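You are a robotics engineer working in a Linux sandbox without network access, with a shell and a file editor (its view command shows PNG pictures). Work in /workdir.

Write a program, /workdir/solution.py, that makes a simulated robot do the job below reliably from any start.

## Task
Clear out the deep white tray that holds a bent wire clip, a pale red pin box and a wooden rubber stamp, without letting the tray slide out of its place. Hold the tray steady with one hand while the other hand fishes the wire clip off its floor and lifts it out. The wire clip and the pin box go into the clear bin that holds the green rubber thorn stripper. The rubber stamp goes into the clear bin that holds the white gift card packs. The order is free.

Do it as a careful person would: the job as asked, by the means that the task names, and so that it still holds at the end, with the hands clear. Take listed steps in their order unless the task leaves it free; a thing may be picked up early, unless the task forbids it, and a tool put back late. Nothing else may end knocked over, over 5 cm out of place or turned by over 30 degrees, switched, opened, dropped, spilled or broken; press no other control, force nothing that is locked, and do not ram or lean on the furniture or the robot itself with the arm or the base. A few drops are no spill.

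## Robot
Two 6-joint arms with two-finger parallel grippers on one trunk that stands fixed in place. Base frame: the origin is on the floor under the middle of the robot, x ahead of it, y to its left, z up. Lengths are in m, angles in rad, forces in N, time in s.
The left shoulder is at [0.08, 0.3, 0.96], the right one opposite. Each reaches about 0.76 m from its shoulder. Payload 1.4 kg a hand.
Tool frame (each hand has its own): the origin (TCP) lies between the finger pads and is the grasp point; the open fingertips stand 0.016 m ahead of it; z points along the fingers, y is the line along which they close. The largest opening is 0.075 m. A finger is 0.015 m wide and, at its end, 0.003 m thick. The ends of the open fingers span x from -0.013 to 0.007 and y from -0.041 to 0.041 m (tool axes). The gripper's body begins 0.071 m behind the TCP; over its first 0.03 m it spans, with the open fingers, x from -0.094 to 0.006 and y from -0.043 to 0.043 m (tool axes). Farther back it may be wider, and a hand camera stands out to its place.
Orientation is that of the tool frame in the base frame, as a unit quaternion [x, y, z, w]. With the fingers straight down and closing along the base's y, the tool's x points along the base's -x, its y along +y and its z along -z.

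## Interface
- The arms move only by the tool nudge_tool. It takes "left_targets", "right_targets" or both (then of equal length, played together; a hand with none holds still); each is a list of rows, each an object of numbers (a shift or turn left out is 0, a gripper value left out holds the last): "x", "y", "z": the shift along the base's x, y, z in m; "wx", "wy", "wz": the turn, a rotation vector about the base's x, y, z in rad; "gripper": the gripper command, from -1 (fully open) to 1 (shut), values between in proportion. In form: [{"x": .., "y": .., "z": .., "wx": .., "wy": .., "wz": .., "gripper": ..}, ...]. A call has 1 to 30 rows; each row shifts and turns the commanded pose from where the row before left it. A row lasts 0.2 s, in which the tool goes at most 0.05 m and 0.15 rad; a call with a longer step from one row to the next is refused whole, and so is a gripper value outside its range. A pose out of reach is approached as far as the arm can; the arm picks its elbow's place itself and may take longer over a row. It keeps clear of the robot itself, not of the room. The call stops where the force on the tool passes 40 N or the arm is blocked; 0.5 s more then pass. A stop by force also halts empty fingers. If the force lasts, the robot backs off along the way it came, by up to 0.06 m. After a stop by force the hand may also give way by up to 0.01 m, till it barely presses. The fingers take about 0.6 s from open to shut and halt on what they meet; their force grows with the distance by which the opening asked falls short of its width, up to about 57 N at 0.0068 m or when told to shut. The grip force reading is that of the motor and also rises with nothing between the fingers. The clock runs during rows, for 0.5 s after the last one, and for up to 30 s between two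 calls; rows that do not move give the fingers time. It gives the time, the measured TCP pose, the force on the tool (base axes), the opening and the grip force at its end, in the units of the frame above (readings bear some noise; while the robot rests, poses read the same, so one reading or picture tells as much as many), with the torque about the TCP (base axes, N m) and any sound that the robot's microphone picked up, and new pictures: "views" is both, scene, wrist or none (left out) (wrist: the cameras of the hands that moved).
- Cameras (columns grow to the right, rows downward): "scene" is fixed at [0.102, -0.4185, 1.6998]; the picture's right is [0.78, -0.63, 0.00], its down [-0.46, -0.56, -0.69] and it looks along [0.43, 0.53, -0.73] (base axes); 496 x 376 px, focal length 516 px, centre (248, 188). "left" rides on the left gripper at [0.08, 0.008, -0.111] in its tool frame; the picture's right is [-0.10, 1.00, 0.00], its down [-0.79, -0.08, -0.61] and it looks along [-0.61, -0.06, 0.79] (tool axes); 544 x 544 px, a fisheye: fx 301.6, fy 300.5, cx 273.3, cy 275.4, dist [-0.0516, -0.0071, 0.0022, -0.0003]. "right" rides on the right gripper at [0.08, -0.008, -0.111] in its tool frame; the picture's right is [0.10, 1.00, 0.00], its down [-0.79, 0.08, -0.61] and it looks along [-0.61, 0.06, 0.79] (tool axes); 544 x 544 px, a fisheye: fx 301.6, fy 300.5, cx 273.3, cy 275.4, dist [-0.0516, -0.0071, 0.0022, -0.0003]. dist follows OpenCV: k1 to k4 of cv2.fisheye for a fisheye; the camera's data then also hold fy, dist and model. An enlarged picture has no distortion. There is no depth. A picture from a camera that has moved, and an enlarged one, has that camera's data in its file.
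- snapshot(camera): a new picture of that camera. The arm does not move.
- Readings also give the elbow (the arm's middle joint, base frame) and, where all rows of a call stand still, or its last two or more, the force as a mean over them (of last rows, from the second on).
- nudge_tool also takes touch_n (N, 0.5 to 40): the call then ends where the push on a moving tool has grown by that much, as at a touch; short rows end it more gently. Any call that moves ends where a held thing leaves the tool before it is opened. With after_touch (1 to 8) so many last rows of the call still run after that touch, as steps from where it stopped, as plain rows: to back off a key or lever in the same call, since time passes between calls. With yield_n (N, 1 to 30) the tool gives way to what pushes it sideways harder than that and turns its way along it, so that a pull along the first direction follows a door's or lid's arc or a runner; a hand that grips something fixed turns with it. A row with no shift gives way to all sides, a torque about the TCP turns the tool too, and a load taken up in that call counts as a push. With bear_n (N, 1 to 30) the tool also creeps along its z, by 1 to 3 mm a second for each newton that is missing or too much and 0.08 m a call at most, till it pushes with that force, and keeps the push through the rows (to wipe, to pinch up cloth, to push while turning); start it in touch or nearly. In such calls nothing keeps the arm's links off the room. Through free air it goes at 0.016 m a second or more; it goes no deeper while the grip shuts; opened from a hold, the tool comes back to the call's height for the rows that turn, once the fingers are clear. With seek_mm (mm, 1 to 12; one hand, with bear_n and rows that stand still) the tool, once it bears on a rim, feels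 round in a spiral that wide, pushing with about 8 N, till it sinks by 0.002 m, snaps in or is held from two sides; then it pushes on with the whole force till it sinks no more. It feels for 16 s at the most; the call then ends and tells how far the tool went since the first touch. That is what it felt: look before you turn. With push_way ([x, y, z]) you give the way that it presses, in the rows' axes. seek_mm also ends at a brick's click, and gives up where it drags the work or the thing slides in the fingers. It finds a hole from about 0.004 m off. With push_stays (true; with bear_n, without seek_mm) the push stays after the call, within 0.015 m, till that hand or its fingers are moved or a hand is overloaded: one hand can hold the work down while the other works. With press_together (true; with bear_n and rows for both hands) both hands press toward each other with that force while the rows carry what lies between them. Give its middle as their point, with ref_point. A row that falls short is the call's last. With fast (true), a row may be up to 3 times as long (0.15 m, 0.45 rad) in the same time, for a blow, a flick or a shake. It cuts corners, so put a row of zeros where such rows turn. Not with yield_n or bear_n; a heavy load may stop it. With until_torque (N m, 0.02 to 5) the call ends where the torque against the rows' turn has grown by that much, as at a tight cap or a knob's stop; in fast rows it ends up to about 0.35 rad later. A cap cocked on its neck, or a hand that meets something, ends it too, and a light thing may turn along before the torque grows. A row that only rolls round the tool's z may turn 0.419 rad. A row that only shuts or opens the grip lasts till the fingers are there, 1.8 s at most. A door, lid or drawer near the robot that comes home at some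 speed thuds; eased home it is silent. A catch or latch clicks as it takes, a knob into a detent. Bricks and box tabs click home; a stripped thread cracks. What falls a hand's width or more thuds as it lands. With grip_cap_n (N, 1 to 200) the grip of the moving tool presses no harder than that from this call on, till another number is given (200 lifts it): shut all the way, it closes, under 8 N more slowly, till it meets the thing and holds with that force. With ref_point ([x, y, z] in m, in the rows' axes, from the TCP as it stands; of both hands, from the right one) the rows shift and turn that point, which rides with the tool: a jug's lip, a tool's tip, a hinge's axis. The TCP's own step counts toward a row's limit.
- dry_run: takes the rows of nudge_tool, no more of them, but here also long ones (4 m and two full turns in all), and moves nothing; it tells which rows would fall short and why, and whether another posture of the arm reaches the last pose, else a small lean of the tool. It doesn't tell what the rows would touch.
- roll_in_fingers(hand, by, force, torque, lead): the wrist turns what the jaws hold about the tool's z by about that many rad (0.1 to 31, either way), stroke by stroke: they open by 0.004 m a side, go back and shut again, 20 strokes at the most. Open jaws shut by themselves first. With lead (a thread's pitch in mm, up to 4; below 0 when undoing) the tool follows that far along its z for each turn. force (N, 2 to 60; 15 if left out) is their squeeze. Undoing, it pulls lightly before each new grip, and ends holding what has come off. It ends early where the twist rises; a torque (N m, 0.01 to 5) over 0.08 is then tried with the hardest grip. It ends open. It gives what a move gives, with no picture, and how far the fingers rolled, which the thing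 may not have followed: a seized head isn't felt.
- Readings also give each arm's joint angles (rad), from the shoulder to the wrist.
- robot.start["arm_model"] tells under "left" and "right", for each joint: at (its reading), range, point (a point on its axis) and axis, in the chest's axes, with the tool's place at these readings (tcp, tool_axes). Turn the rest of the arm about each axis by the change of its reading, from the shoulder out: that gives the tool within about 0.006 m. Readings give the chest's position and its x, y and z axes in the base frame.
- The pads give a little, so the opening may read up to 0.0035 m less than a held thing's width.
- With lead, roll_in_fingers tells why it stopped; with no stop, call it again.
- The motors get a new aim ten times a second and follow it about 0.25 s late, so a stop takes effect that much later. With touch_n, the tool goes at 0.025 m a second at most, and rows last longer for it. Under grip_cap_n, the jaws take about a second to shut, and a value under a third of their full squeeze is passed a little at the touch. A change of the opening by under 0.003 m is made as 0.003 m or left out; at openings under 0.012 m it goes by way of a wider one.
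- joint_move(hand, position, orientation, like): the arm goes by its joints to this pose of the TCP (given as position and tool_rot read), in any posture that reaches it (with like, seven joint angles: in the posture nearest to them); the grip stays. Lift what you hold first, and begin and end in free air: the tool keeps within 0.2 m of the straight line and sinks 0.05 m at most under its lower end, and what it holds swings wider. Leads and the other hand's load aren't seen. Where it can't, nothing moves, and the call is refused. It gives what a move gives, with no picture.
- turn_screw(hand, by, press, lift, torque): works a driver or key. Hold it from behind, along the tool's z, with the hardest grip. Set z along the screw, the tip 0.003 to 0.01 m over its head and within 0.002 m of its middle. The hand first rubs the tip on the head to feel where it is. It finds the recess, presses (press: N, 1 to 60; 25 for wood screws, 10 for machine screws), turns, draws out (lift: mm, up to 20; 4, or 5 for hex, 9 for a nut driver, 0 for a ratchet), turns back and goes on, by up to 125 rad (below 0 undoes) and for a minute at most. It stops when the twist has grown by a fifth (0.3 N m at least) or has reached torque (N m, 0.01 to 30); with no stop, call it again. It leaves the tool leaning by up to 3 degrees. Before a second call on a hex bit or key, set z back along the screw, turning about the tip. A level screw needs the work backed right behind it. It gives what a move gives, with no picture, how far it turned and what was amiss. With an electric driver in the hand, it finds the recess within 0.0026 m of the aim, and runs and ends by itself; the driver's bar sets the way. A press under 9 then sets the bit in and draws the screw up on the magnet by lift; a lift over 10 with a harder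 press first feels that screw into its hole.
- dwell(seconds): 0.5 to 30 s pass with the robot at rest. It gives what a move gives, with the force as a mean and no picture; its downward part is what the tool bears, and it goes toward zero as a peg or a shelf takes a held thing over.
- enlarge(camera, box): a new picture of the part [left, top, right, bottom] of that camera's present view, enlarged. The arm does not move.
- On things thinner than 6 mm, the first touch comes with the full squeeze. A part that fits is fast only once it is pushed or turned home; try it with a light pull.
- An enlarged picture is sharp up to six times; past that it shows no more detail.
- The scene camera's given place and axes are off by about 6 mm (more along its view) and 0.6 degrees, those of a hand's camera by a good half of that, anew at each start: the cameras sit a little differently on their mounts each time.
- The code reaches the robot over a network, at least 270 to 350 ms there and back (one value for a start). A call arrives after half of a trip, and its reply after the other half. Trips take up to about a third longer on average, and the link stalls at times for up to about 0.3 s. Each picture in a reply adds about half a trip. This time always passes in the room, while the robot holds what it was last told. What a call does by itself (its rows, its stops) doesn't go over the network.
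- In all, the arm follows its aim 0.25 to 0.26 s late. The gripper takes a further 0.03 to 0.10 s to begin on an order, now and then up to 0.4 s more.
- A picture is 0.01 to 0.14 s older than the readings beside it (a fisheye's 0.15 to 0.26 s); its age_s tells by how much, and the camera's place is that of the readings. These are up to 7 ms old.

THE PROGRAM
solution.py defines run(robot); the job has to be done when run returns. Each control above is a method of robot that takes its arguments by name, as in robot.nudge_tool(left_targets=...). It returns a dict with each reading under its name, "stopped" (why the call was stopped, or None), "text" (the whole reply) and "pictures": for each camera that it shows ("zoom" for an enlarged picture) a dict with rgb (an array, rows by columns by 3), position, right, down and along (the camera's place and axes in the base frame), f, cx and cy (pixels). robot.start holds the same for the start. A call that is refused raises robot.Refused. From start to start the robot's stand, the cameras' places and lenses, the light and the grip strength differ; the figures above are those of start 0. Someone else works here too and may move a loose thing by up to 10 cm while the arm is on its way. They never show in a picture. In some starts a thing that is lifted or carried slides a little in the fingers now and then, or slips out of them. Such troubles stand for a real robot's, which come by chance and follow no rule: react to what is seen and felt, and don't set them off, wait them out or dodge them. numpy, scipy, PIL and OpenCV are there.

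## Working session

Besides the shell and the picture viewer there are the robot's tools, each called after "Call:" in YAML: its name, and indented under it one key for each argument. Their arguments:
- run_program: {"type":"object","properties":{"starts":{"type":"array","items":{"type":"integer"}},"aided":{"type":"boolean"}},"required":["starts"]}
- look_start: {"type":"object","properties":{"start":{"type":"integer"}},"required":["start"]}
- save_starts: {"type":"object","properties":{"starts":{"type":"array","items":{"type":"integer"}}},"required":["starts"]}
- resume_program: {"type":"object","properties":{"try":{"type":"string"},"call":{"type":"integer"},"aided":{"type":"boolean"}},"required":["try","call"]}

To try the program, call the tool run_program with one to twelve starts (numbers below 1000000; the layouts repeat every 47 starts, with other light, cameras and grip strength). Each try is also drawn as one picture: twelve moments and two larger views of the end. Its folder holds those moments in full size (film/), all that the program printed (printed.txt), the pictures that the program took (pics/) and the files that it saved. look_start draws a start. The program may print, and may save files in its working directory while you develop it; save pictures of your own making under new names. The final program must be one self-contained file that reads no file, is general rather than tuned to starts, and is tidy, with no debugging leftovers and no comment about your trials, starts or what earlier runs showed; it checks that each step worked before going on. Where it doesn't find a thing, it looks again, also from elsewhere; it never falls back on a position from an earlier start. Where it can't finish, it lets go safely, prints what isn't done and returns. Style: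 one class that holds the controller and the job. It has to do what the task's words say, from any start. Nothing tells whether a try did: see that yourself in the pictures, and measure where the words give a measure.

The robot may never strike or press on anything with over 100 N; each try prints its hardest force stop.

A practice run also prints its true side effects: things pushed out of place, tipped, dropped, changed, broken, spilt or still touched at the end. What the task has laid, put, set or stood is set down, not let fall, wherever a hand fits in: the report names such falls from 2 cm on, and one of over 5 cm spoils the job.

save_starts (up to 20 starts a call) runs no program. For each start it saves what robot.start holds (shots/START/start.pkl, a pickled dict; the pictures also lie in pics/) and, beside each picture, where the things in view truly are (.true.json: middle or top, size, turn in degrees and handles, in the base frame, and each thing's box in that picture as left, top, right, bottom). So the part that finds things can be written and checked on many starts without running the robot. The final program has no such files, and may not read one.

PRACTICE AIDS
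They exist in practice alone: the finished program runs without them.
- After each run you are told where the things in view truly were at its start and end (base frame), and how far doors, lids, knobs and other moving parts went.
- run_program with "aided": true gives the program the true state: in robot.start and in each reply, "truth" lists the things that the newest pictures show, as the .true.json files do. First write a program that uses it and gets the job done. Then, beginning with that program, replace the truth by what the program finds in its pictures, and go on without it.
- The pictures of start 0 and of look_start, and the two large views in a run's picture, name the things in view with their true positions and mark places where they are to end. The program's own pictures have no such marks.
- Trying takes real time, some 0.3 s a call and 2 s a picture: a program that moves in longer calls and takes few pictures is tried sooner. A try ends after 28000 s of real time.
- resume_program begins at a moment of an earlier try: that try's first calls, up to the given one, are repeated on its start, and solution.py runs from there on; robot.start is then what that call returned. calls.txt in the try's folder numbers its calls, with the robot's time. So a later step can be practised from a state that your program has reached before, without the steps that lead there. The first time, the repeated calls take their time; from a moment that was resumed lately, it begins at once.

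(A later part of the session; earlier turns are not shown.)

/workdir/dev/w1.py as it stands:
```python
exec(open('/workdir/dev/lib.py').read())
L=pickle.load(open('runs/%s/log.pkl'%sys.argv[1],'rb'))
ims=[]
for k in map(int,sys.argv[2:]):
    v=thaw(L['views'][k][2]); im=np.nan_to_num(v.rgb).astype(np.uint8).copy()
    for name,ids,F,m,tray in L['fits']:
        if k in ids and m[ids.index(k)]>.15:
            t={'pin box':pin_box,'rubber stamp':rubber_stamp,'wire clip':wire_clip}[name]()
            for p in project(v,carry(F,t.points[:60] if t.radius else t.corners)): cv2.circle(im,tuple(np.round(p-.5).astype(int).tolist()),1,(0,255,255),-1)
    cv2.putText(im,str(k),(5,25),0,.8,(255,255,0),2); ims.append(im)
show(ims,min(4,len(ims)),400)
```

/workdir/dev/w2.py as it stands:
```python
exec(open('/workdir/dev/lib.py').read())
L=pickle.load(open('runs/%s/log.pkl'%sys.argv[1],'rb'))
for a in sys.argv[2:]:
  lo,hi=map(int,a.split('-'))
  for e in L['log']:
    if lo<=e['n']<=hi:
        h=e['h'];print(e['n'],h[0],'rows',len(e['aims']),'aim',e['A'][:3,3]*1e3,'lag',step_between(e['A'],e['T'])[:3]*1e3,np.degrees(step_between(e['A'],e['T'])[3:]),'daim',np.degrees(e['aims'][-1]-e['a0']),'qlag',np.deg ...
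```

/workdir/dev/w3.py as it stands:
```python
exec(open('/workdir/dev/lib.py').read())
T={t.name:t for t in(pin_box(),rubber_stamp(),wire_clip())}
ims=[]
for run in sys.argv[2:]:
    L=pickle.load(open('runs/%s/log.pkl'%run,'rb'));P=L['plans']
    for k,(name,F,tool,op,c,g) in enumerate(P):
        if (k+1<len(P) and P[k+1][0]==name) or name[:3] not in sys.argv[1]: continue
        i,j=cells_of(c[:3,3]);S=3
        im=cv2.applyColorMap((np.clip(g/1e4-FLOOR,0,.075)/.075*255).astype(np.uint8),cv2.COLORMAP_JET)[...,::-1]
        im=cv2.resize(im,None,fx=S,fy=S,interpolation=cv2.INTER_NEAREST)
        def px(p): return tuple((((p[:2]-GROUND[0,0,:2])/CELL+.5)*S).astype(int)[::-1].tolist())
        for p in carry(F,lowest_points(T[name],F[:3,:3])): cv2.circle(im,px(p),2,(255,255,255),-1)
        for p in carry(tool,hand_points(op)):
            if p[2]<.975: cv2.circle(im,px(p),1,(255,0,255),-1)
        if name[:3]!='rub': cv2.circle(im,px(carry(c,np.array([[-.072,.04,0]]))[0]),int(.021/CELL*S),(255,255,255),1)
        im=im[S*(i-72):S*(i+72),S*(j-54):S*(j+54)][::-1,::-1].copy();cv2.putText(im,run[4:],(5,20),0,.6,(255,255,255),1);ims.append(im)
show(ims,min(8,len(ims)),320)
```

Call:
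run_program:
  starts: [0,2,3,4,5,6]
  aided: true

```text
start 0: the program ran to its end; ended at 473 s after 187 calls; force stops 0; side effects: none; picture: runs/015_start0/film.png
truly, at the start (base frame, m): rubber stamp middle [0.54, -0.005, 0.943], turned 0.0 degrees; card bin middle [0.56, -0.135, 0.934], turned 90.0 degrees; ribbon tray middle [0.54, 0.07, 0.936], turned 90.0 degrees; bent wire clip middle [0.547, 0.125, 0.913], turned 90.0 degrees; tool bin middle [0.56, 0.285, 0.934], turned 90.0 degrees; pin box middle [0.54, 0.055, 0.924], turned 0.0 degrees; gold ring middle [0.529, -0.179, 0.912], turned -150.0 degrees; lace roll middle [0.488, 0.325, 0.921], turned 89.0 degrees; gold ring middle [0.528, -0.165, 0.915], turned -90.0 degrees; gold ring middle [0.527, -0.156, 0.909], turned 150.0 degrees; gold ring middle [0.529, -0.156, 0.912], turned -130.0 degrees; ring tub middle [0.54, -0.167, 0.926], turned 90.0 degrees; gold ring middle [0.552, -0.17, 0.915], turned -110.0 degrees; key bunch middle [0.603, -0.251, 0.908], turned 0.0 degrees; gold ring middle [0.551, -0.156, 0.912], turned -170.0 degrees; gift card pack middle [0.54, -0.128, 0.942], turned 90.0 degrees
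truly, at the end (base frame, m): rubber stamp middle [0.607, -0.158, 0.927], turned -179.0 degrees; card bin middle [0.557, -0.136, 0.934], turned 89.0 degrees; ribbon tray middle [0.538, 0.07, 0.936], turned 90.0 degrees; bent wire clip middle [0.545, 0.272, 0.917], turned -14.0 degrees; tool bin middle [0.56, 0.285, 0.934], turned 90.0 degrees; pin box middle [0.535, 0.252, 0.936], turned -10.0 degrees; lace roll middle [0.488, 0.325, 0.921], turned 89.0 degrees; gold ring middle [0.505, -0.168, 0.915], turned -91.0 degrees; ring tub middle [0.517, -0.17, 0.926], turned 89.0 degrees; gold ring middle [0.506, -0.159, 0.912], turned -131.0 degrees; gold ring middle [0.504, -0.159, 0.909], turned 149.0 degrees; thorn stripper middle [0.549, 0.286, 0.906], turned 89.0 degrees; gift card pack middle [0.51, -0.125, 0.939], turned 87.0 degrees; gift card pack middle [0.531, -0.108, 0.945], turned 87.0 degrees; stub wire bundle middle [0.584, 0.343, 0.909], turned 90.0 degrees; key bunch middle [0.603, -0.251, 0.908], turned 0.0 degrees
Done: the rubber stamp into the bin with the gift cards.
Done: the wire clip into the bin with the thorn stripper.
Done: the pin box into the bin with the thorn stripper.

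start 2: the program ran to its end; ended at 453 s after 197 calls; force stops 0; side effects: none; picture: runs/015_start2/film.png
truly, at the start (base frame, m): rubber stamp middle [0.54, -0.055, 0.943], turned 0.0 degrees; card bin middle [0.56, -0.185, 0.934], turned 90.0 degrees; ribbon tray middle [0.54, 0.02, 0.936], turned 90.0 degrees; bent wire clip middle [0.547, 0.075, 0.913], turned 90.0 degrees; tool bin middle [0.56, 0.235, 0.934], turned 90.0 degrees; pin box middle [0.54, 0.005, 0.924], turned 0.0 degrees; lace roll middle [0.488, 0.275, 0.921], turned 89.0 degrees; gold ring middle [0.527, -0.229, 0.909], turned 130.0 degrees; gold ring middle [0.529, -0.229, 0.912], turned -150.0 degrees; gold ring middle [0.528, -0.215, 0.915], turned -90.0 degrees; gold ring middle [0.529, -0.206, 0.912], turned -130.0 degrees; ring tub middle [0.54, -0.217, 0.926], turned 90.0 degrees; thorn stripper middle [0.549, 0.236, 0.906], turned 89.0 degrees; gold ring middle [0.552, -0.22, 0.915], turned -110.0 degrees; gold ring middle [0.551, -0.206, 0.912], turned -170.0 degrees; gift card pack middle [0.54, -0.178, 0.942], turned 90.0 degrees
truly, at the end (base frame, m): rubber stamp middle [0.607, -0.181, 0.943], turned -70.0 degrees; card bin middle [0.56, -0.185, 0.934], turned 90.0 degrees; ribbon tray middle [0.538, 0.02, 0.936], turned 90.0 degrees; bent wire clip middle [0.56, 0.256, 0.918], turned 6.0 degrees; tool bin middle [0.56, 0.235, 0.934], turned 90.0 degrees; pin box middle [0.541, 0.214, 0.928], turned -17.0 degrees; lace roll middle [0.488, 0.275, 0.921], turned 89.0 degrees; gold ring middle [0.529, -0.229, 0.912], turned -150.0 degrees; gold ring middle [0.528, -0.216, 0.915], turned -90.0 degrees; ring tub middle [0.54, -0.217, 0.926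], turned 90.0 degrees; gold ring middle [0.529, -0.206, 0.912], turned -130.0 degrees; gift card pack middle [0.54, -0.178, 0.942], turned 90.0 degrees; gold ring middle [0.551, -0.229, 0.912], turned 170.0 degrees; gift card pack middle [0.54, -0.161, 0.947], turned 90.0 degrees; thorn stripper middle [0.549, 0.236, 0.906], turned 89.0 degrees; gold ring middle [0.552, -0.22, 0.915], turned -110.0 degrees
Done: the rubber stamp into the bin with the gift cards.
Done: the wire clip into the bin with the thorn stripper.
Done: the pin box into the bin with the thorn stripper.

start 3: the program ran to its end; ended at 435 s after 182 calls; force stops 0; side effects: none; picture: runs/015_start3/film.png
truly, at the start (base frame, m): rubber stamp middle [0.54, -0.005, 0.943], turned 0.0 degrees; card bin middle [0.56, -0.135, 0.934], turned 90.0 degrees; ribbon tray middle [0.54, 0.07, 0.936], turned 90.0 degrees; bent wire clip middle [0.547, 0.125, 0.913], turned 90.0 degrees; tool bin middle [0.56, 0.285, 0.934], turned 90.0 degrees; pin box middle [0.54, 0.055, 0.924], turned 0.0 degrees; gold ring middle [0.527, -0.179, 0.909], turned 130.0 degrees; gold ring middle [0.529, -0.179, 0.912], turned -150.0 degrees; lace roll middle [0.488, 0.325, 0.921], turned 89.0 degrees; gold ring middle [0.528, -0.165, 0.915], turned -90.0 degrees; gold ring middle [0.527, -0.156, 0.909], turned 150.0 degrees; gold ring middle [0.529, -0.156, 0.912], turned -130.0 degrees; gold ring middle [0.551, -0.179, 0.912], turned 170.0 degrees; ring tub middle [0.54, -0.167, 0.926], turned 90.0 degrees; gold ring middle [0.553, -0.179, 0.909], turned 90.0 degrees; gold ring middle [0.552, -0.17, 0.915], turned -110.0 degrees
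truly, at the end (base frame, m): rubber stamp middle [0.615, -0.152, 0.943], turned 67.0 degrees; card bin middle [0.56, -0.135, 0.934], turned 90.0 degrees; ribbon tray middle [0.537, 0.068, 0.936], turned 90.0 degrees; bent wire clip middle [0.532, 0.286, 0.918], turned 47.0 degrees; tool bin middle [0.56, 0.285, 0.934], turned 90.0 degrees; pin box middle [0.535, 0.26, 0.93], turned -11.0 degrees; lace roll middle [0.488, 0.325, 0.921], turned 89.0 degrees; thorn stripper middle [0.55, 0.286, 0.906], turned 89.0 degrees; gold ring middle [0.529, -0.179, 0.912], turned -150.0 degrees; gold ring middle [0.527, -0.179, 0.909], turned 130.0 degrees; gold ring middle [0.528, -0.166, 0.915], turned -90.0 degrees; ring tub middle [0.54, -0.167, 0.926], turned 90.0 degrees; gold ring middle [0.529, -0.156, 0.912], turned -130.0 degrees; gold ring middle [0.527, -0.157, 0.909], turned 150.0 degrees; gold ring middle [0.551, -0.179, 0.912], turned 170.0 degrees; gold ring middle [0.553, -0.179, 0.909], turned 90.0 degrees
Done: the rubber stamp into the bin with the gift cards.
Done: the wire clip into the bin with the thorn stripper.
Done: the pin box into the bin with the thorn stripper.

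start 4: the program ran to its end; ended at 488 s after 206 calls; force stops 0; side effects: none; picture: runs/015_start4/film.png
truly, at the start (base frame, m): rubber stamp middle [0.54, -0.105, 0.943], turned 0.0 degrees; card bin middle [0.56, -0.235, 0.934], turned 90.0 degrees; ribbon tray middle [0.54, -0.03, 0.936], turned 90.0 degrees; bent wire clip middle [0.547, 0.025, 0.913], turned 90.0 degrees; tool bin middle [0.56, 0.185, 0.934], turned 90.0 degrees; pin box middle [0.54, -0.045, 0.924], turned 0.0 degrees; lace roll middle [0.488, 0.225, 0.921], turned 89.0 degrees; gold ring middle [0.527, -0.256, 0.909], turned 150.0 degrees; gold ring middle [0.528, -0.265, 0.915], turned -90.0 degrees; gold ring middle [0.529, -0.256, 0.912], turned -130.0 degrees; ring tub middle [0.54, -0.267, 0.926], turned 90.0 degrees; gold ring middle [0.552, -0.27, 0.915], turned -110.0 degrees; gold ring middle [0.551, -0.256, 0.912], turned -170.0 degrees; gift card pack middle [0.54, -0.228, 0.942], turned 90.0 degrees; gift card pack middle [0.54, -0.211, 0.947], turned 90.0 degrees; thorn stripper middle [0.549, 0.186, 0.906], turned 89.0 degrees
truly, at the end (base frame, m): rubber stamp middle [0.609, -0.25, 0.943], turned -75.0 degrees; card bin middle [0.56, -0.235, 0.934], turned 90.0 degrees; ribbon tray middle [0.54, -0.03, 0.936], turned 90.0 degrees; bent wire clip middle [0.547, 0.194, 0.918], turned 12.0 degrees; tool bin middle [0.56, 0.185, 0.934], turned 90.0 degrees; pin box middle [0.54, 0.162, 0.928], turned -13.0 degrees; lace roll middle [0.488, 0.225, 0.921], turned 89.0 degrees; gold ring middle [0.528, -0.266, 0.915], turned -90.0 degrees; gift card pack middle [0.54, -0.228, 0.942], turned 90.0 degrees; gold ring middle [0.529, -0.279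, 0.912], turned -150.0 degrees; gold ring middle [0.527, -0.279, 0.909], turned 130.0 degrees; gold ring middle [0.529, -0.256, 0.912], turned -130.0 degrees; gift card pack middle [0.54, -0.211, 0.947], turned 90.0 degrees; gold ring middle [0.527, -0.257, 0.909], turned 150.0 degrees; ring tub middle [0.54, -0.267, 0.926], turned 90.0 degrees; gold ring middle [0.552, -0.27, 0.915], turned -110.0 degrees
Setback: the hand did not get down to the rubber stamp.
Done: the rubber stamp into the bin with the gift cards.
Done: the wire clip into the bin with the thorn stripper.
Done: the pin box into the bin with the thorn stripper.

start 5: the program ran to its end; ended at 426 s after 178 calls; force stops 0; side effects: none; picture: runs/015_start5/film.png
truly, at the start (base frame, m): rubber stamp middle [0.54, -0.055, 0.943], turned 0.0 degrees; card bin middle [0.56, -0.185, 0.934], turned 90.0 degrees; ribbon tray middle [0.54, 0.02, 0.936], turned 90.0 degrees; bent wire clip middle [0.547, 0.075, 0.913], turned 90.0 degrees; tool bin middle [0.56, 0.235, 0.934], turned 90.0 degrees; pin box middle [0.54, 0.005, 0.924], turned 0.0 degrees; lace roll middle [0.488, 0.275, 0.921], turned 89.0 degrees; gold ring middle [0.528, -0.215, 0.915], turned -90.0 degrees; gold ring middle [0.529, -0.206, 0.912], turned -130.0 degrees; ring tub middle [0.54, -0.217, 0.926], turned 90.0 degrees; thorn stripper middle [0.549, 0.236, 0.906], turned 89.0 degrees; gold ring middle [0.552, -0.22, 0.915], turned -110.0 degrees; gold ring middle [0.551, -0.206, 0.912], turned -170.0 degrees; gift card pack middle [0.54, -0.178, 0.942], turned 90.0 degrees; gift card pack middle [0.54, -0.161, 0.947], turned 90.0 degrees; stub wire bundle middle [0.584, 0.293, 0.909], turned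 90.0 degrees
truly, at the end (base frame, m): rubber stamp middle [0.607, -0.2, 0.943], turned -65.0 degrees; card bin middle [0.56, -0.185, 0.934], turned 90.0 degrees; ribbon tray middle [0.539, 0.02, 0.936], turned 90.0 degrees; bent wire clip middle [0.545, 0.242, 0.918], turned 10.0 degrees; tool bin middle [0.56, 0.235, 0.934], turned 90.0 degrees; pin box middle [0.539, 0.208, 0.928], turned -16.0 degrees; lace roll middle [0.488, 0.275, 0.921], turned 89.0 degrees; gold ring middle [0.529, -0.229, 0.912], turned -150.0 degrees; gold ring middle [0.528, -0.216, 0.915], turned -90.0 degrees; ring tub middle [0.54, -0.217, 0.926], turned 90.0 degrees; gold ring middle [0.529, -0.207, 0.912], turned -130.0 degrees; gold ring middle [0.527, -0.207, 0.909], turned 150.0 degrees; gift card pack middle [0.54, -0.178, 0.942], turned 90.0 degrees; gift card pack middle [0.54, -0.161, 0.947], turned 90.0 degrees; gold ring middle [0.552, -0.229, 0.912], turned 170.0 degrees; thorn stripper middle [0.55, 0.236, 0.906], turned 89.0 degrees
Done: the rubber stamp into the bin with the gift cards.
Done: the wire clip into the bin with the thorn stripper.
Done: the pin box into the bin with the thorn stripper.

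start 6: the program ran to its end; ended at 452 s after 187 calls; force stops 0; side effects: none; picture: runs/015_start6/film.png
truly, at the start (base frame, m): rubber stamp middle [0.54, -0.005, 0.943], turned 0.0 degrees; card bin middle [0.56, -0.135, 0.934], turned 90.0 degrees; ribbon tray middle [0.54, 0.07, 0.936], turned 90.0 degrees; bent wire clip middle [0.547, 0.125, 0.913], turned 90.0 degrees; tool bin middle [0.56, 0.285, 0.934], turned 90.0 degrees; pin box middle [0.54, 0.055, 0.924], turned 0.0 degrees; gold ring middle [0.529, -0.179, 0.912], turned -150.0 degrees; lace roll middle [0.488, 0.325, 0.921], turned 89.0 degrees; gold ring middle [0.528, -0.165, 0.915], turned -90.0 degrees; gold ring middle [0.527, -0.156, 0.909], turned 150.0 degrees; gold ring middle [0.529, -0.156, 0.912], turned -130.0 degrees; ring tub middle [0.54, -0.167, 0.926], turned 90.0 degrees; gold ring middle [0.552, -0.17, 0.915], turned -110.0 degrees; key bunch middle [0.603, -0.251, 0.908], turned 0.0 degrees; gold ring middle [0.551, -0.156, 0.912], turned -170.0 degrees; gift card pack middle [0.54, -0.128, 0.942], turned 90.0 degrees
truly, at the end (base frame, m): rubber stamp middle [0.606, -0.159, 0.943], turned 67.0 degrees; card bin middle [0.56, -0.135, 0.934], turned 90.0 degrees; ribbon tray middle [0.538, 0.07, 0.936], turned 90.0 degrees; bent wire clip middle [0.546, 0.263, 0.918], turned -11.0 degrees; tool bin middle [0.56, 0.285, 0.934], turned 90.0 degrees; pin box middle [0.525, 0.275, 0.934], turned 48.0 degrees; lace roll middle [0.488, 0.325, 0.921], turned 89.0 degrees; thorn stripper middle [0.549, 0.286, 0.906], turned 89.0 degrees; gold ring middle [0.529, -0.179, 0.912], turned -150.0 degrees; gold ring middle [0.527, -0.179, 0.909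], turned 130.0 degrees; gold ring middle [0.528, -0.166, 0.915], turned -90.0 degrees; ring tub middle [0.54, -0.167, 0.926], turned 90.0 degrees; gold ring middle [0.529, -0.156, 0.912], turned -130.0 degrees; gold ring middle [0.527, -0.157, 0.909], turned 150.0 degrees; gold ring middle [0.551, -0.179, 0.912], turned 170.0 degrees; gold ring middle [0.552, -0.17, 0.915], turned -110.0 degrees
truly, parts that move: door key turns from -150 (shut) to 150 (open) degrees: 0 at the start, 0 to 0 on the way, 0 at the end
Done: the rubber stamp into the bin with the gift cards.
Done: the wire clip into the bin with the thorn stripper.
Done: the pin box into the bin with the thorn stripper.
```

```bash
cd /workdir; sed -n '/^transfer right/,/^survey/p' runs/015_start0/log.txt | cut -c1-200; echo; sed -n '/^pick right/,/^fill/p' runs/015_start4/log.txt | head -12 | cut -c1-200
```

```text
transfer right left rubber stamp bin with the gift cards t48 call 21
   grips 27 [  0 -73 963] h-11 t48 o54 w27 c11 | 27 [ -2 -72 959] h-21 t54 o56 w27 c11 | 27 [  2 -73 966] h49 t40 o54 w27 c11 |
   place 30 [ 54 -15 931] h58 t49 perch 0 sink 0 lean 1 cl 10 10
   place 26 [ 51 -17 931] h-14 t41 perch 0 sink 0 lean 1 cl 6 9
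   place 24 [ 51 -24 931] h7 t40 perch 0 sink 0 lean 1 cl 4 11
approach right rubber stamp  t48 call 21
  look 8 right call 23 sc 76 [ 0.4  0.3 -0.9] [-0.2  0.  -0. ]
   fit rubber stamp [8, 9] n 3696 [  1 -75 930] yaw -179 lean 0 gap 0 m [82 84] 0.8s err [ 1. -0.  0.] y0 t0
   fit rubber stamp [8, 9, 0, 3, 4] n 1 [  1 -74 930] yaw -178 lean 0 gap 0 m [80 84 87  0 93] 1.0s err [1. 1. 0.] y0 t0
  settle [   0  -73 1011] calls 1 True lack [-1.2  1.2  5.9] lead [-0.7  0.4  2.5] [-2.8, -1.5, -0.6]
  look 10 right call 26 sc 73 [-0.8  1.8 -1. ] [0.1 0.1 0.2]
   fit rubber stamp [10, 11] n 3696 [  1 -77 930] yaw 178 lean 0 gap 0 m [63 70] 0.8s err [ 1. -2.  0.] y0 t0
   fit rubber stamp [10, 11, 8, 9, 0, 3, 4] n 1 [  1 -75 930] yaw -179 lean 0 gap 0 m [60 70 82 84 86  0 91] 1.4s err [ 1. -0.  0.] y0 t0
   grips 27 [  1 -75 963] h-12 t50 o54 w27 c11 |
pick right rubber stamp  t68 call 27
  grip 54 -> 54.1 0.1 moved [0. 0. 0.]
  settle [   1  -75 1004] calls 0 True lack [ 0.2 -2.7  0. ] lead [-0.6  0.1  2.6] [0.9, 0.3, -1.0]
  settle [  1 -75 985] calls 1 True lack [-0.5  0.   5. ] lead [-1.   0.1  7.6] [9.9, 11.0, 3.7]
  settle [  1 -75 973] calls 1 True lack [ 0.9 -1.8 -1.2] lead [-0.2 -1.7  6.3] [4.7, 4.6, 1.2]
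  settle [  1 -75 963] calls 1 True lack [-0.2  0.3  1.8] lead [-0.3 -1.4  8.2] [5.1, 5.8, 1.5]
  grip 0 -> 25.8 26.9 moved [-1.3  0.3  0.8]
   TRUTH stamp [540.  -5. 943.] -> [ 543.   -6. 1042.] 0.0 5
  look 12 right call 34 sc 52 [ 0.2 -0.4 -0.2] [-0.   0.  -0.1]
   fit rubber stamp [12, 13] n 3000 [   5  -77 1029] yaw 179 lean 7 gap 95 m [77 51] 0.8s err [ 4. -1. -2.] y0 t5
  slid [ 0.8 -0.   1.1] [ 1.8 -1.2  0.9] w 0.0258
set_down right bin with the gift cards   t84 call 35
   place 30 [ 52 -14 931] h61 t50 perch 0 sink 0 lean 2 cl 10 9
   TRUTH stamp [ 543.   -6. 1042.] -> [ 544.   -6. 1049.] 1.0 6
   TRUTH stamp [ 544.   -6. 1049.] -> [ 613. -145. 1063.] 71.0 10
  tray sc 118 [535.1  66.8] -0.0
  look 15 right call 39 sc 94 [-0.8  0.8  1.9] [-0.1 -0.   0. ]
   fit rubber stamp [15, 16] n 3000 [  79 -202 1051] yaw -110 lean 24 gap 110 m [ 90 -17] 0.7s err [ 9. 19. -4.] y71 t10
  slid [-2.4  0.8  5. ] [ -0.3 -11.7   1.8] w 0.0258
   place 23 [ 49 -29 931] h-9 t38 perch 0 sink 0 lean 2 cl 2 11
   TRUTH stamp [ 613. -145. 1062.] -> [ 603. -166. 1059.] 6.0 2
   TRUTH stamp [ 603. -166. 1059.] -> [ 599. -163. 1006.] 5.0 11
   TRUTH stamp [ 599. -163. 1006.] -> [ 598. -166.  983.] 5.0 33
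   TRUTH stamp [ 598. -166.  983.] -> [ 594. -167.  984.] 5.0 33
   TRUTH stamp [ 594. -167.  984.] -> [ 586. -164. 1003.] 5.0 34
   TRUTH stamp [ 586. -164. 1003.] -> [ 590. -162.  993.] 5.0 34
  settle [  63 -234 1005] calls 5 True lack [ 2.4 -1.7 -0.5] lead [ 0.9  2.1 -4.4] [1.8, 0.1, 2.4]
   TRUTH stamp [ 590. -162.  993.] -> [ 596. -161.  977.] 7.0 48
   TRUTH stamp [ 594. -162.  977.] -> [ 588. -163.  978.] 8.0 48
  settle [  63 -234  987] calls 3 True lack [0.4 0.3 0.1] lead [-11.   -1.4  -2.8] [9.1, 3.4, 2.9]
   TRUTH stamp [ 588. -163.  978.] -> [ 582. -165.  967.] 9.0 56
   TRUTH stamp [ 582. -165.  967.] -> [ 581. -165.  970.] 9.0 57
   TRUTH stamp [ 581. -165.  970.] -> [ 586. -163.  970.] 10.0 57
  settle [  63 -234  975] calls 3 True lack [ 0.6  0.  -0.3] lead [ 0.6  1.4 -2.1] [-7.6, -3.7, -3.7]
   TRUTH stamp [ 586. -163.  970.] -> [ 587. -162.  960.] 10.0 57
  settle [  63 -234  965] calls 1 True lack [-0.2 -0.2 -0.2] lead [ 0.4  1.2 -2.3] [-4.1, -0.7, 0.6]
   TRUTH stamp [ 587. -162.  960.] -> [ 607. -158.  927.] -179.0 109
  grip 40 -> 39.9 0.1 moved [0.3 1.8 0. ]
survey t125 call 55

pick right rubber stamp  t66 call 26
  grip 56 -> 57.1 0.2 moved [0. 0. 0.]
  settle [   0  -75 1013] calls 0 True lack [-0.3 -1.7  0. ] lead [-0.   2.2 -5.1] [-0.2, 0.2, 0.4]
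  settle [   0  -75 1000] calls 8 False lack [  0.3   0.3 -12.1] lead [ 0.7  0.2 -4.1] [-11.5, -2.5, -6.7]
SETBACK in pick the hand did not get down to the rubber stamp
SETBACK in transfer the hand did not get down to the rubber stamp
SETBACK in fill the hand did not get down to the rubber stamp
fill bin with the gift cards rubber stamp t84 call 35
pick right rubber stamp  t137 call 56
  grip 57 -> 57.1 0.1 moved [-0.6 -0.1  0.9]
  settle [   0  -74 1005] calls 0 True lack [ 1.9 -0.7  0. ] lead [-0.5  0.3  3. ] [-2.0, -1.5, -1.5]
  settle [  0 -74 982] calls 1 True lack [-0.2  0.6  3.7] lead [-0.7  0.9  6.7] [8.4, 2.3, 1.9]
```

```bash
cd /workdir; python3 dev/w3.py rub 015_start0 015_start2 015_start3 015_start4 015_start5 015_start6
```

```text
(no output)
```

View /workdir/view/m.png

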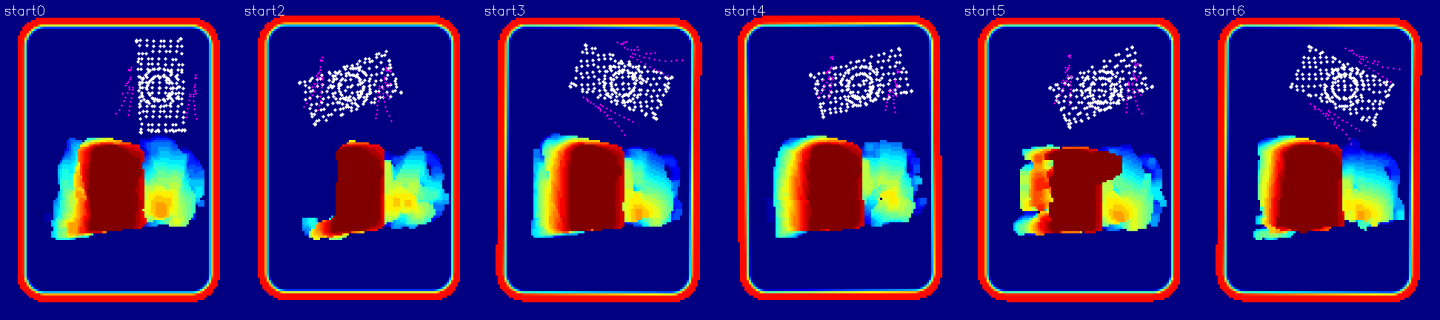

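```bash
cd /workdir; python3 dev/w2.py 015_start4 27-35 | cut -c1-200; python3 dev/w1.py 015_start0 12 13 15 16 3 4; grep -h "slid\|n 3000" runs/015*/log.txt | paste - - | sed 's/  */ /g; s/ fit //; s/n 3000//' | cut -c1-190
```

```text
27 r rows 1 aim [ 535.1 -105.9 1007.9] lag [ 0.  -2.2  5.1] [ 0.4 -0.4 -0.2] daim [0. 0. 0. 0. 0. 0.] qlag [-0.3 -0.7  0.2 -0.1 -0.3 -0. ] t70.3 0.05641475483060493
28 r rows 5 aim [ 534.8 -107.5  994.7] lag [-1.  -1.3 -6.5] [-0.2  1.2 -0.5] daim [-0.2 -2.1  6.9 -4.2 -0.4 -1.1] qlag [-0.1  0.6  0.1  0.3  0.   0.5] t72.2 
29 r rows 4 aim [ 535.8 -108.5 1006.2] lag [-0.2 -1.1  6.5] [ 0.3 -0.8 -0.3] daim [-0.1  2.7 -7.7  5.  -0.1 -0.1] qlag [-0.1 -1.2  1.  -0.7  0.1  0.2] t73.8 
30 r rows 5 aim [ 535.  -108.6  993.2] lag [-1.1 -0.4 -6.7] [-0.3  1.1 -0.2] daim [ 0.  -2.9  8.4 -5.5  0.   0. ] qlag [0.  0.6 0.2 0.2 0.1 0.2] t75.7 
31 r rows 5 aim [ 535.9 -109.3 1006.4] lag [-0.9 -0.6  4.5] [ 0.1 -0.6 -0.1] daim [-0.1  2.9 -8.5  5.6 -0.1 -0.1] qlag [ 0.  -1.1  1.  -0.6  0.2  0.1] t77.5 
32 r rows 4 aim [ 535.7 -109.2  995.2] lag [-1.1  0.3 -7.8] [-0.4  1.2 -0.1] daim [ 0.  -2.3  7.  -4.6  0.   0. ] qlag [ 0.1  0.9 -0.1  0.4  0.1  0.2] t79.2 
33 r rows 4 aim [ 535.9 -110.1 1007.5] lag [-0.6  0.3  5.7] [ 0.  -0.8 -0.1] daim [-0.1  2.2 -7.   4.7 -0.1 -0.1] qlag [ 0.1 -1.   0.6 -0.4  0.3  0.2] t80.8 
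34 r rows 5 aim [ 535.4 -110.   994.1] lag [-0.5  0.1 -8. ] [-0.5  1.2 -0.1] daim [ 0.1 -2.6  8.  -5.3  0.1  0. ] qlag [ 0.1  1.1 -0.4  0.5  0.2  0.2] t82.7 
35 r rows 4 aim [ 535.3 -109.8 1007.7] lag [-0.7 -0.2  4.1] [ 0.  -0.5 -0.1] daim [ 0.   2.6 -8.   5.4 -0.   0. ] qlag [ 0.1 -0.8  0.6 -0.3  0.2  0.1] t84.4 
rubber stamp [12, 13]  [ 5 -77 1029] yaw 179 lean 7 gap 95 m [77 51] 0.8s err [ 4. -1. -2.] y0 t5	 slid [ 0.8 -0. 1.1] [ 1.8 -1.2 0.9] w 0.0258
rubber stamp [15, 16]  [ 79 -202 1051] yaw -110 lean 24 gap 110 m [ 90 -17] 0.7s err [ 9. 19. -4.] y71 t10	 slid [-2.4 0.8 5. ] [ -0.3 -11.7 1.8] w 0.0258
wire clip [38, 39]  [ -6 66 1027] yaw -8 lean 3 gap 116 m [71 70] 0.6s err [1. 1. 1.] y81 t1	 slid [ 0. 2.4 -3.3] [ 5.2 -1.9 4.7] w 0.0024
wire clip [41, 42]  [ 12 200 1024] yaw -103 lean 13 gap 108 m [78 64] 0.6s err [ 3. -7. -2.] y-9 t11	 slid [-0.9 -1.3 3.3] [3.3 0.8 0.9] w 0.0024
pin box [55, 56]  [ 4 -14 1029] yaw 1 lean 5 gap 101 m [58 58] 0.8s err [ 2. 0. -1.] y1 t4	 slid [-0.3 0.3 2.8] [-1.6 -1. 1.1] w 0.0394
pin box [58, 59]  [ 5 213 1038] yaw 62 lean 11 gap 104 m [61 2] 0.8s err [-0. 4. -0.] y62 t12	 slid [ 0.7 -0.2 -0.9] [ 0.6 2.1 -0.1] w 0.0394
rubber stamp [12, 13]  [ 1 -68 1035] yaw 180 lean 12 gap 100 m [70 46] 0.8s err [ 4. -0. -2.] y1 t10	 slid [ 2.2 0.5 -1.5] [ 0.4 -2.7 -2.2] w 0.0259
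rubber stamp [15, 16]  [ 68 -195 1043] yaw 112 lean 8 gap 110 m [68 98] 0.7s err [ 3. -2. -1.] y-68 t9	 slid [-1.5 1.2 0.7] [-0.7 3.6 -0.5] w 0.0259
wire clip [38, 39]  [ 6 59 1018] yaw 8 lean 19 gap 100 m [78 65] 0.6s err [-2. -1. -7.] y97 t17	 slid [-0.1 1.6 -2.3] [ 9.7 -3.6 -14.3] w 0.0028
wire clip [41, 42]  [ 25 235 1022] yaw -87 lean 4 gap 109 m [86 49] 0.6s err [ 2. 1. -1.] y4 t0	 slid [0.9 1.5 1. ] [ 2. 1.4 -3.4] w 0.0028
pin box [55, 56]  [ 2 -12 1029] yaw 2 lean 3 gap 102 m [68 69] 0.8s err [ 1. 0. -3.] y1 t1	 slid [1.6 1.8 1.4] [-1.4 4.1 -0.9] w 0.0392
pin box [58, 59]  [ 1 194 1029] yaw -18 lean 2 gap 103 m [67 75] 0.7s err [ 2. -0. -2.] y-19 t1	 slid [-0.6 0.6 -1. ] [-0.5 -1.2 -0. ] w 0.0392
rubber stamp [12, 13]  [ 4 -77 1041] yaw -178 lean 10 gap 105 m [75 52] 0.8s err [ 4. -2. -3.] y1 t10	 slid [-2.6 0.9 -1.7] [ 2.6 -0.8 -1.7] w 0.026
rubber stamp [15, 16]  [ 73 -214 1052] yaw -111 lean 15 gap 114 m [79 -5] 0.7s err [ 5. 3. -3.] y66 t14	 slid [-0.1 -0. -1.7] [ 0.9 -1.6 -0.7] w 0.0256
wire clip [38, 39]  [ -5 64 1026] yaw -9 lean 5 gap 113 m [77 60] 0.6s err [ 2. -1. -1.] y81 t2	 slid [ 2.8 1.7 -4.1] [ 8.1 -0.6 4.2] w 0.0025
wire clip [41, 42]  [ -12 216 1014] yaw -54 lean 1 gap 102 m [70 70] 0.6s err [ 6. 11. 1.] y38 t3	 slid [-3.1 -2.5 3.9] [-0.8 0.6 2.3] w 0.0025
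pin box [55, 56]  [ -2 -14 1038] yaw 0 lean 1 gap 113 m [61 51] 0.7s err [ 1. -1. -1.] y0 t0	 slid [-1.1 -0.5 -1.7] [ 0.5 1.1 -1. ] w 0.0392
pin box [58, 59]  [ -3 191 1024] yaw -14 lean 2 gap 99 m [71 63] 0.7s err [2. 0. 0.] y-14 t3	 slid [ 1.7 -0.5 3.1] [-0.8 -3.2 0.7] w 0.0392
rubber stamp [24, 25]  [ 3 -64 1034] yaw -179 lean 15 gap 98 m [75 60] 0.8s err [ 4. 1. -2.] y0 t14	 slid [ 3.7 -0.3 0.9] [ 0.4 -4.8 -0.3] w 0.0263
rubber stamp [27, 28]  [ 79 -199 1048] yaw 111 lean 14 gap 113 m [66 82] 0.8s err [ 8. -3. -1.] y-71 t16	 slid [-2.8 0.7 1.2] [-0.6 2.9 0.1] w 0.0263
wire clip [50, 51]  [ 3 67 1011] yaw -7 lean 10 gap 98 m [80 72] 0.6s err [ 3. 1. -3.] y84 t9	 slid [-0.2 1.3 -0.9] [ 3.9 -2.1 4.8] w 0.0031
wire clip [53, 54]  [ 6 228 1021] yaw -81 lean 1 gap 109 m [89 75] 0.6s err [4. 6. 0.] y10 t4	 slid [-1.1 -0.2 2.3] [1. 0. 0.6] w 0.0031
pin box [67, 68]  [ 0 -13 1020] yaw 1 lean 5 gap 92 m [76 69] 0.7s err [ 1. -0. 0.] y0 t5	 slid [ 3.9 0.2 -1.8] [-1. 0.2 0.3] w 0.0394
pin box [70, 71]  [ -10 188 1028] yaw -14 lean 1 gap 103 m [76 71] 0.8s err [-1. 0. 1.] y-14 t1	 slid [ 0.5 -0.7 -0.7] [0.1 0.3 0.8] w 0.0394
rubber stamp [12, 13]  [ 4 -71 1039] yaw -176 lean 13 gap 102 m [65 45] 0.7s err [ 3. -0. -3.] y-2 t8	 slid [ 1.5 -0.9 -6. ] [ 0.1 -3.9 -2.9] w 0.0259
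rubber stamp [15, 16]  [ 75 -222 1047] yaw 113 lean 15 gap 111 m [64 37] 0.8s err [ 6. -2. -2.] y-68 t10	 slid [-1.3 -0.8 -0.8] [ 1.8 -0.5 4.2] w 0.0259
wire clip [38, 39]  [ 1 66 1013] yaw -5 lean 7 gap 100 m [82 75] 0.6s err [ 2. 1. -2.] y85 t4	 slid [-0.7 2.5 -1.9] [ 5.9 -0.6 2.7] w 0.0029
wire clip [41, 42]  [ 8 226 1017] yaw -80 lean 3 gap 105 m [89 69] 0.6s err [2. 5. 0.] y11 t2	 slid [-0.3 -0.1 0.9] [ 2.1 -1. -0.5] w 0.0029
pin box [55, 56]  [ 3 -8 1025] yaw 1 lean 6 gap 96 m [62 62] 0.7s err [ 1. -0. 0.] y0 t7	 slid [-1.9 0.4 0.5] [-0.4 0.6 0.1] w 0.0392
pin box [58, 59]  [ -3 186 1028] yaw -14 lean 3 gap 101 m [61 71] 0.7s err [-0. 0. -1.] y-15 t2	 slid [ 0.7 0.1 -1.1] [ 0.1 0.6 -0.1] w 0.0392
rubber stamp [12, 13]  [ 4 -74 1029] yaw 179 lean 8 gap 95 m [75 39] 0.8s err [ 5. -1. -3.] y1 t8	 slid [0.5 0.2 0.5] [ 2.2 -0.5 1.2] w 0.0262
rubber stamp [15, 16]  [ 70 -214 1052] yaw -115 lean 14 gap 115 m [ 83 -26] 0.7s err [ 6. 9. -2.] y67 t12	 slid [-3. 0.3 1.9] [-0.3 -1.5 0.1] w 0.0262
wire clip [38, 39]  [ -5 65 1024] yaw -11 lean 4 gap 112 m [80 71] 0.6s err [ 5. 2. -1.] y80 t1	 slid [ 0.6 1.8 -0.4] [ 7.5 -2.3 6.8] w 0.0022
wire clip [41, 42]  [ 9 199 1022] yaw -98 lean 6 gap 109 m [84 54] 0.6s err [ 4. -4. 0.] y-8 t6	 slid [-0.3 0.3 1.2] [-0.7 -1.1 -1.2] w 0.0022
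pin box [55, 56]  [ 1 -13 1037] yaw 1 lean 2 gap 111 m [63 46] 0.8s err [ 1. 0. -0.] y1 t0	 slid [-0.6 -0.1 -2.2] [-1.4 -1.1 -0.1] w 0.0394
pin box [58, 59]  [ -2 187 1026] yaw -13 lean 1 gap 101 m [65 53] 0.7s err [ 4. -0. -1.] y-13 t1	 slid [-0.1 -0.9 2.4] [0.3 0.3 0.5] w 0.0394
```

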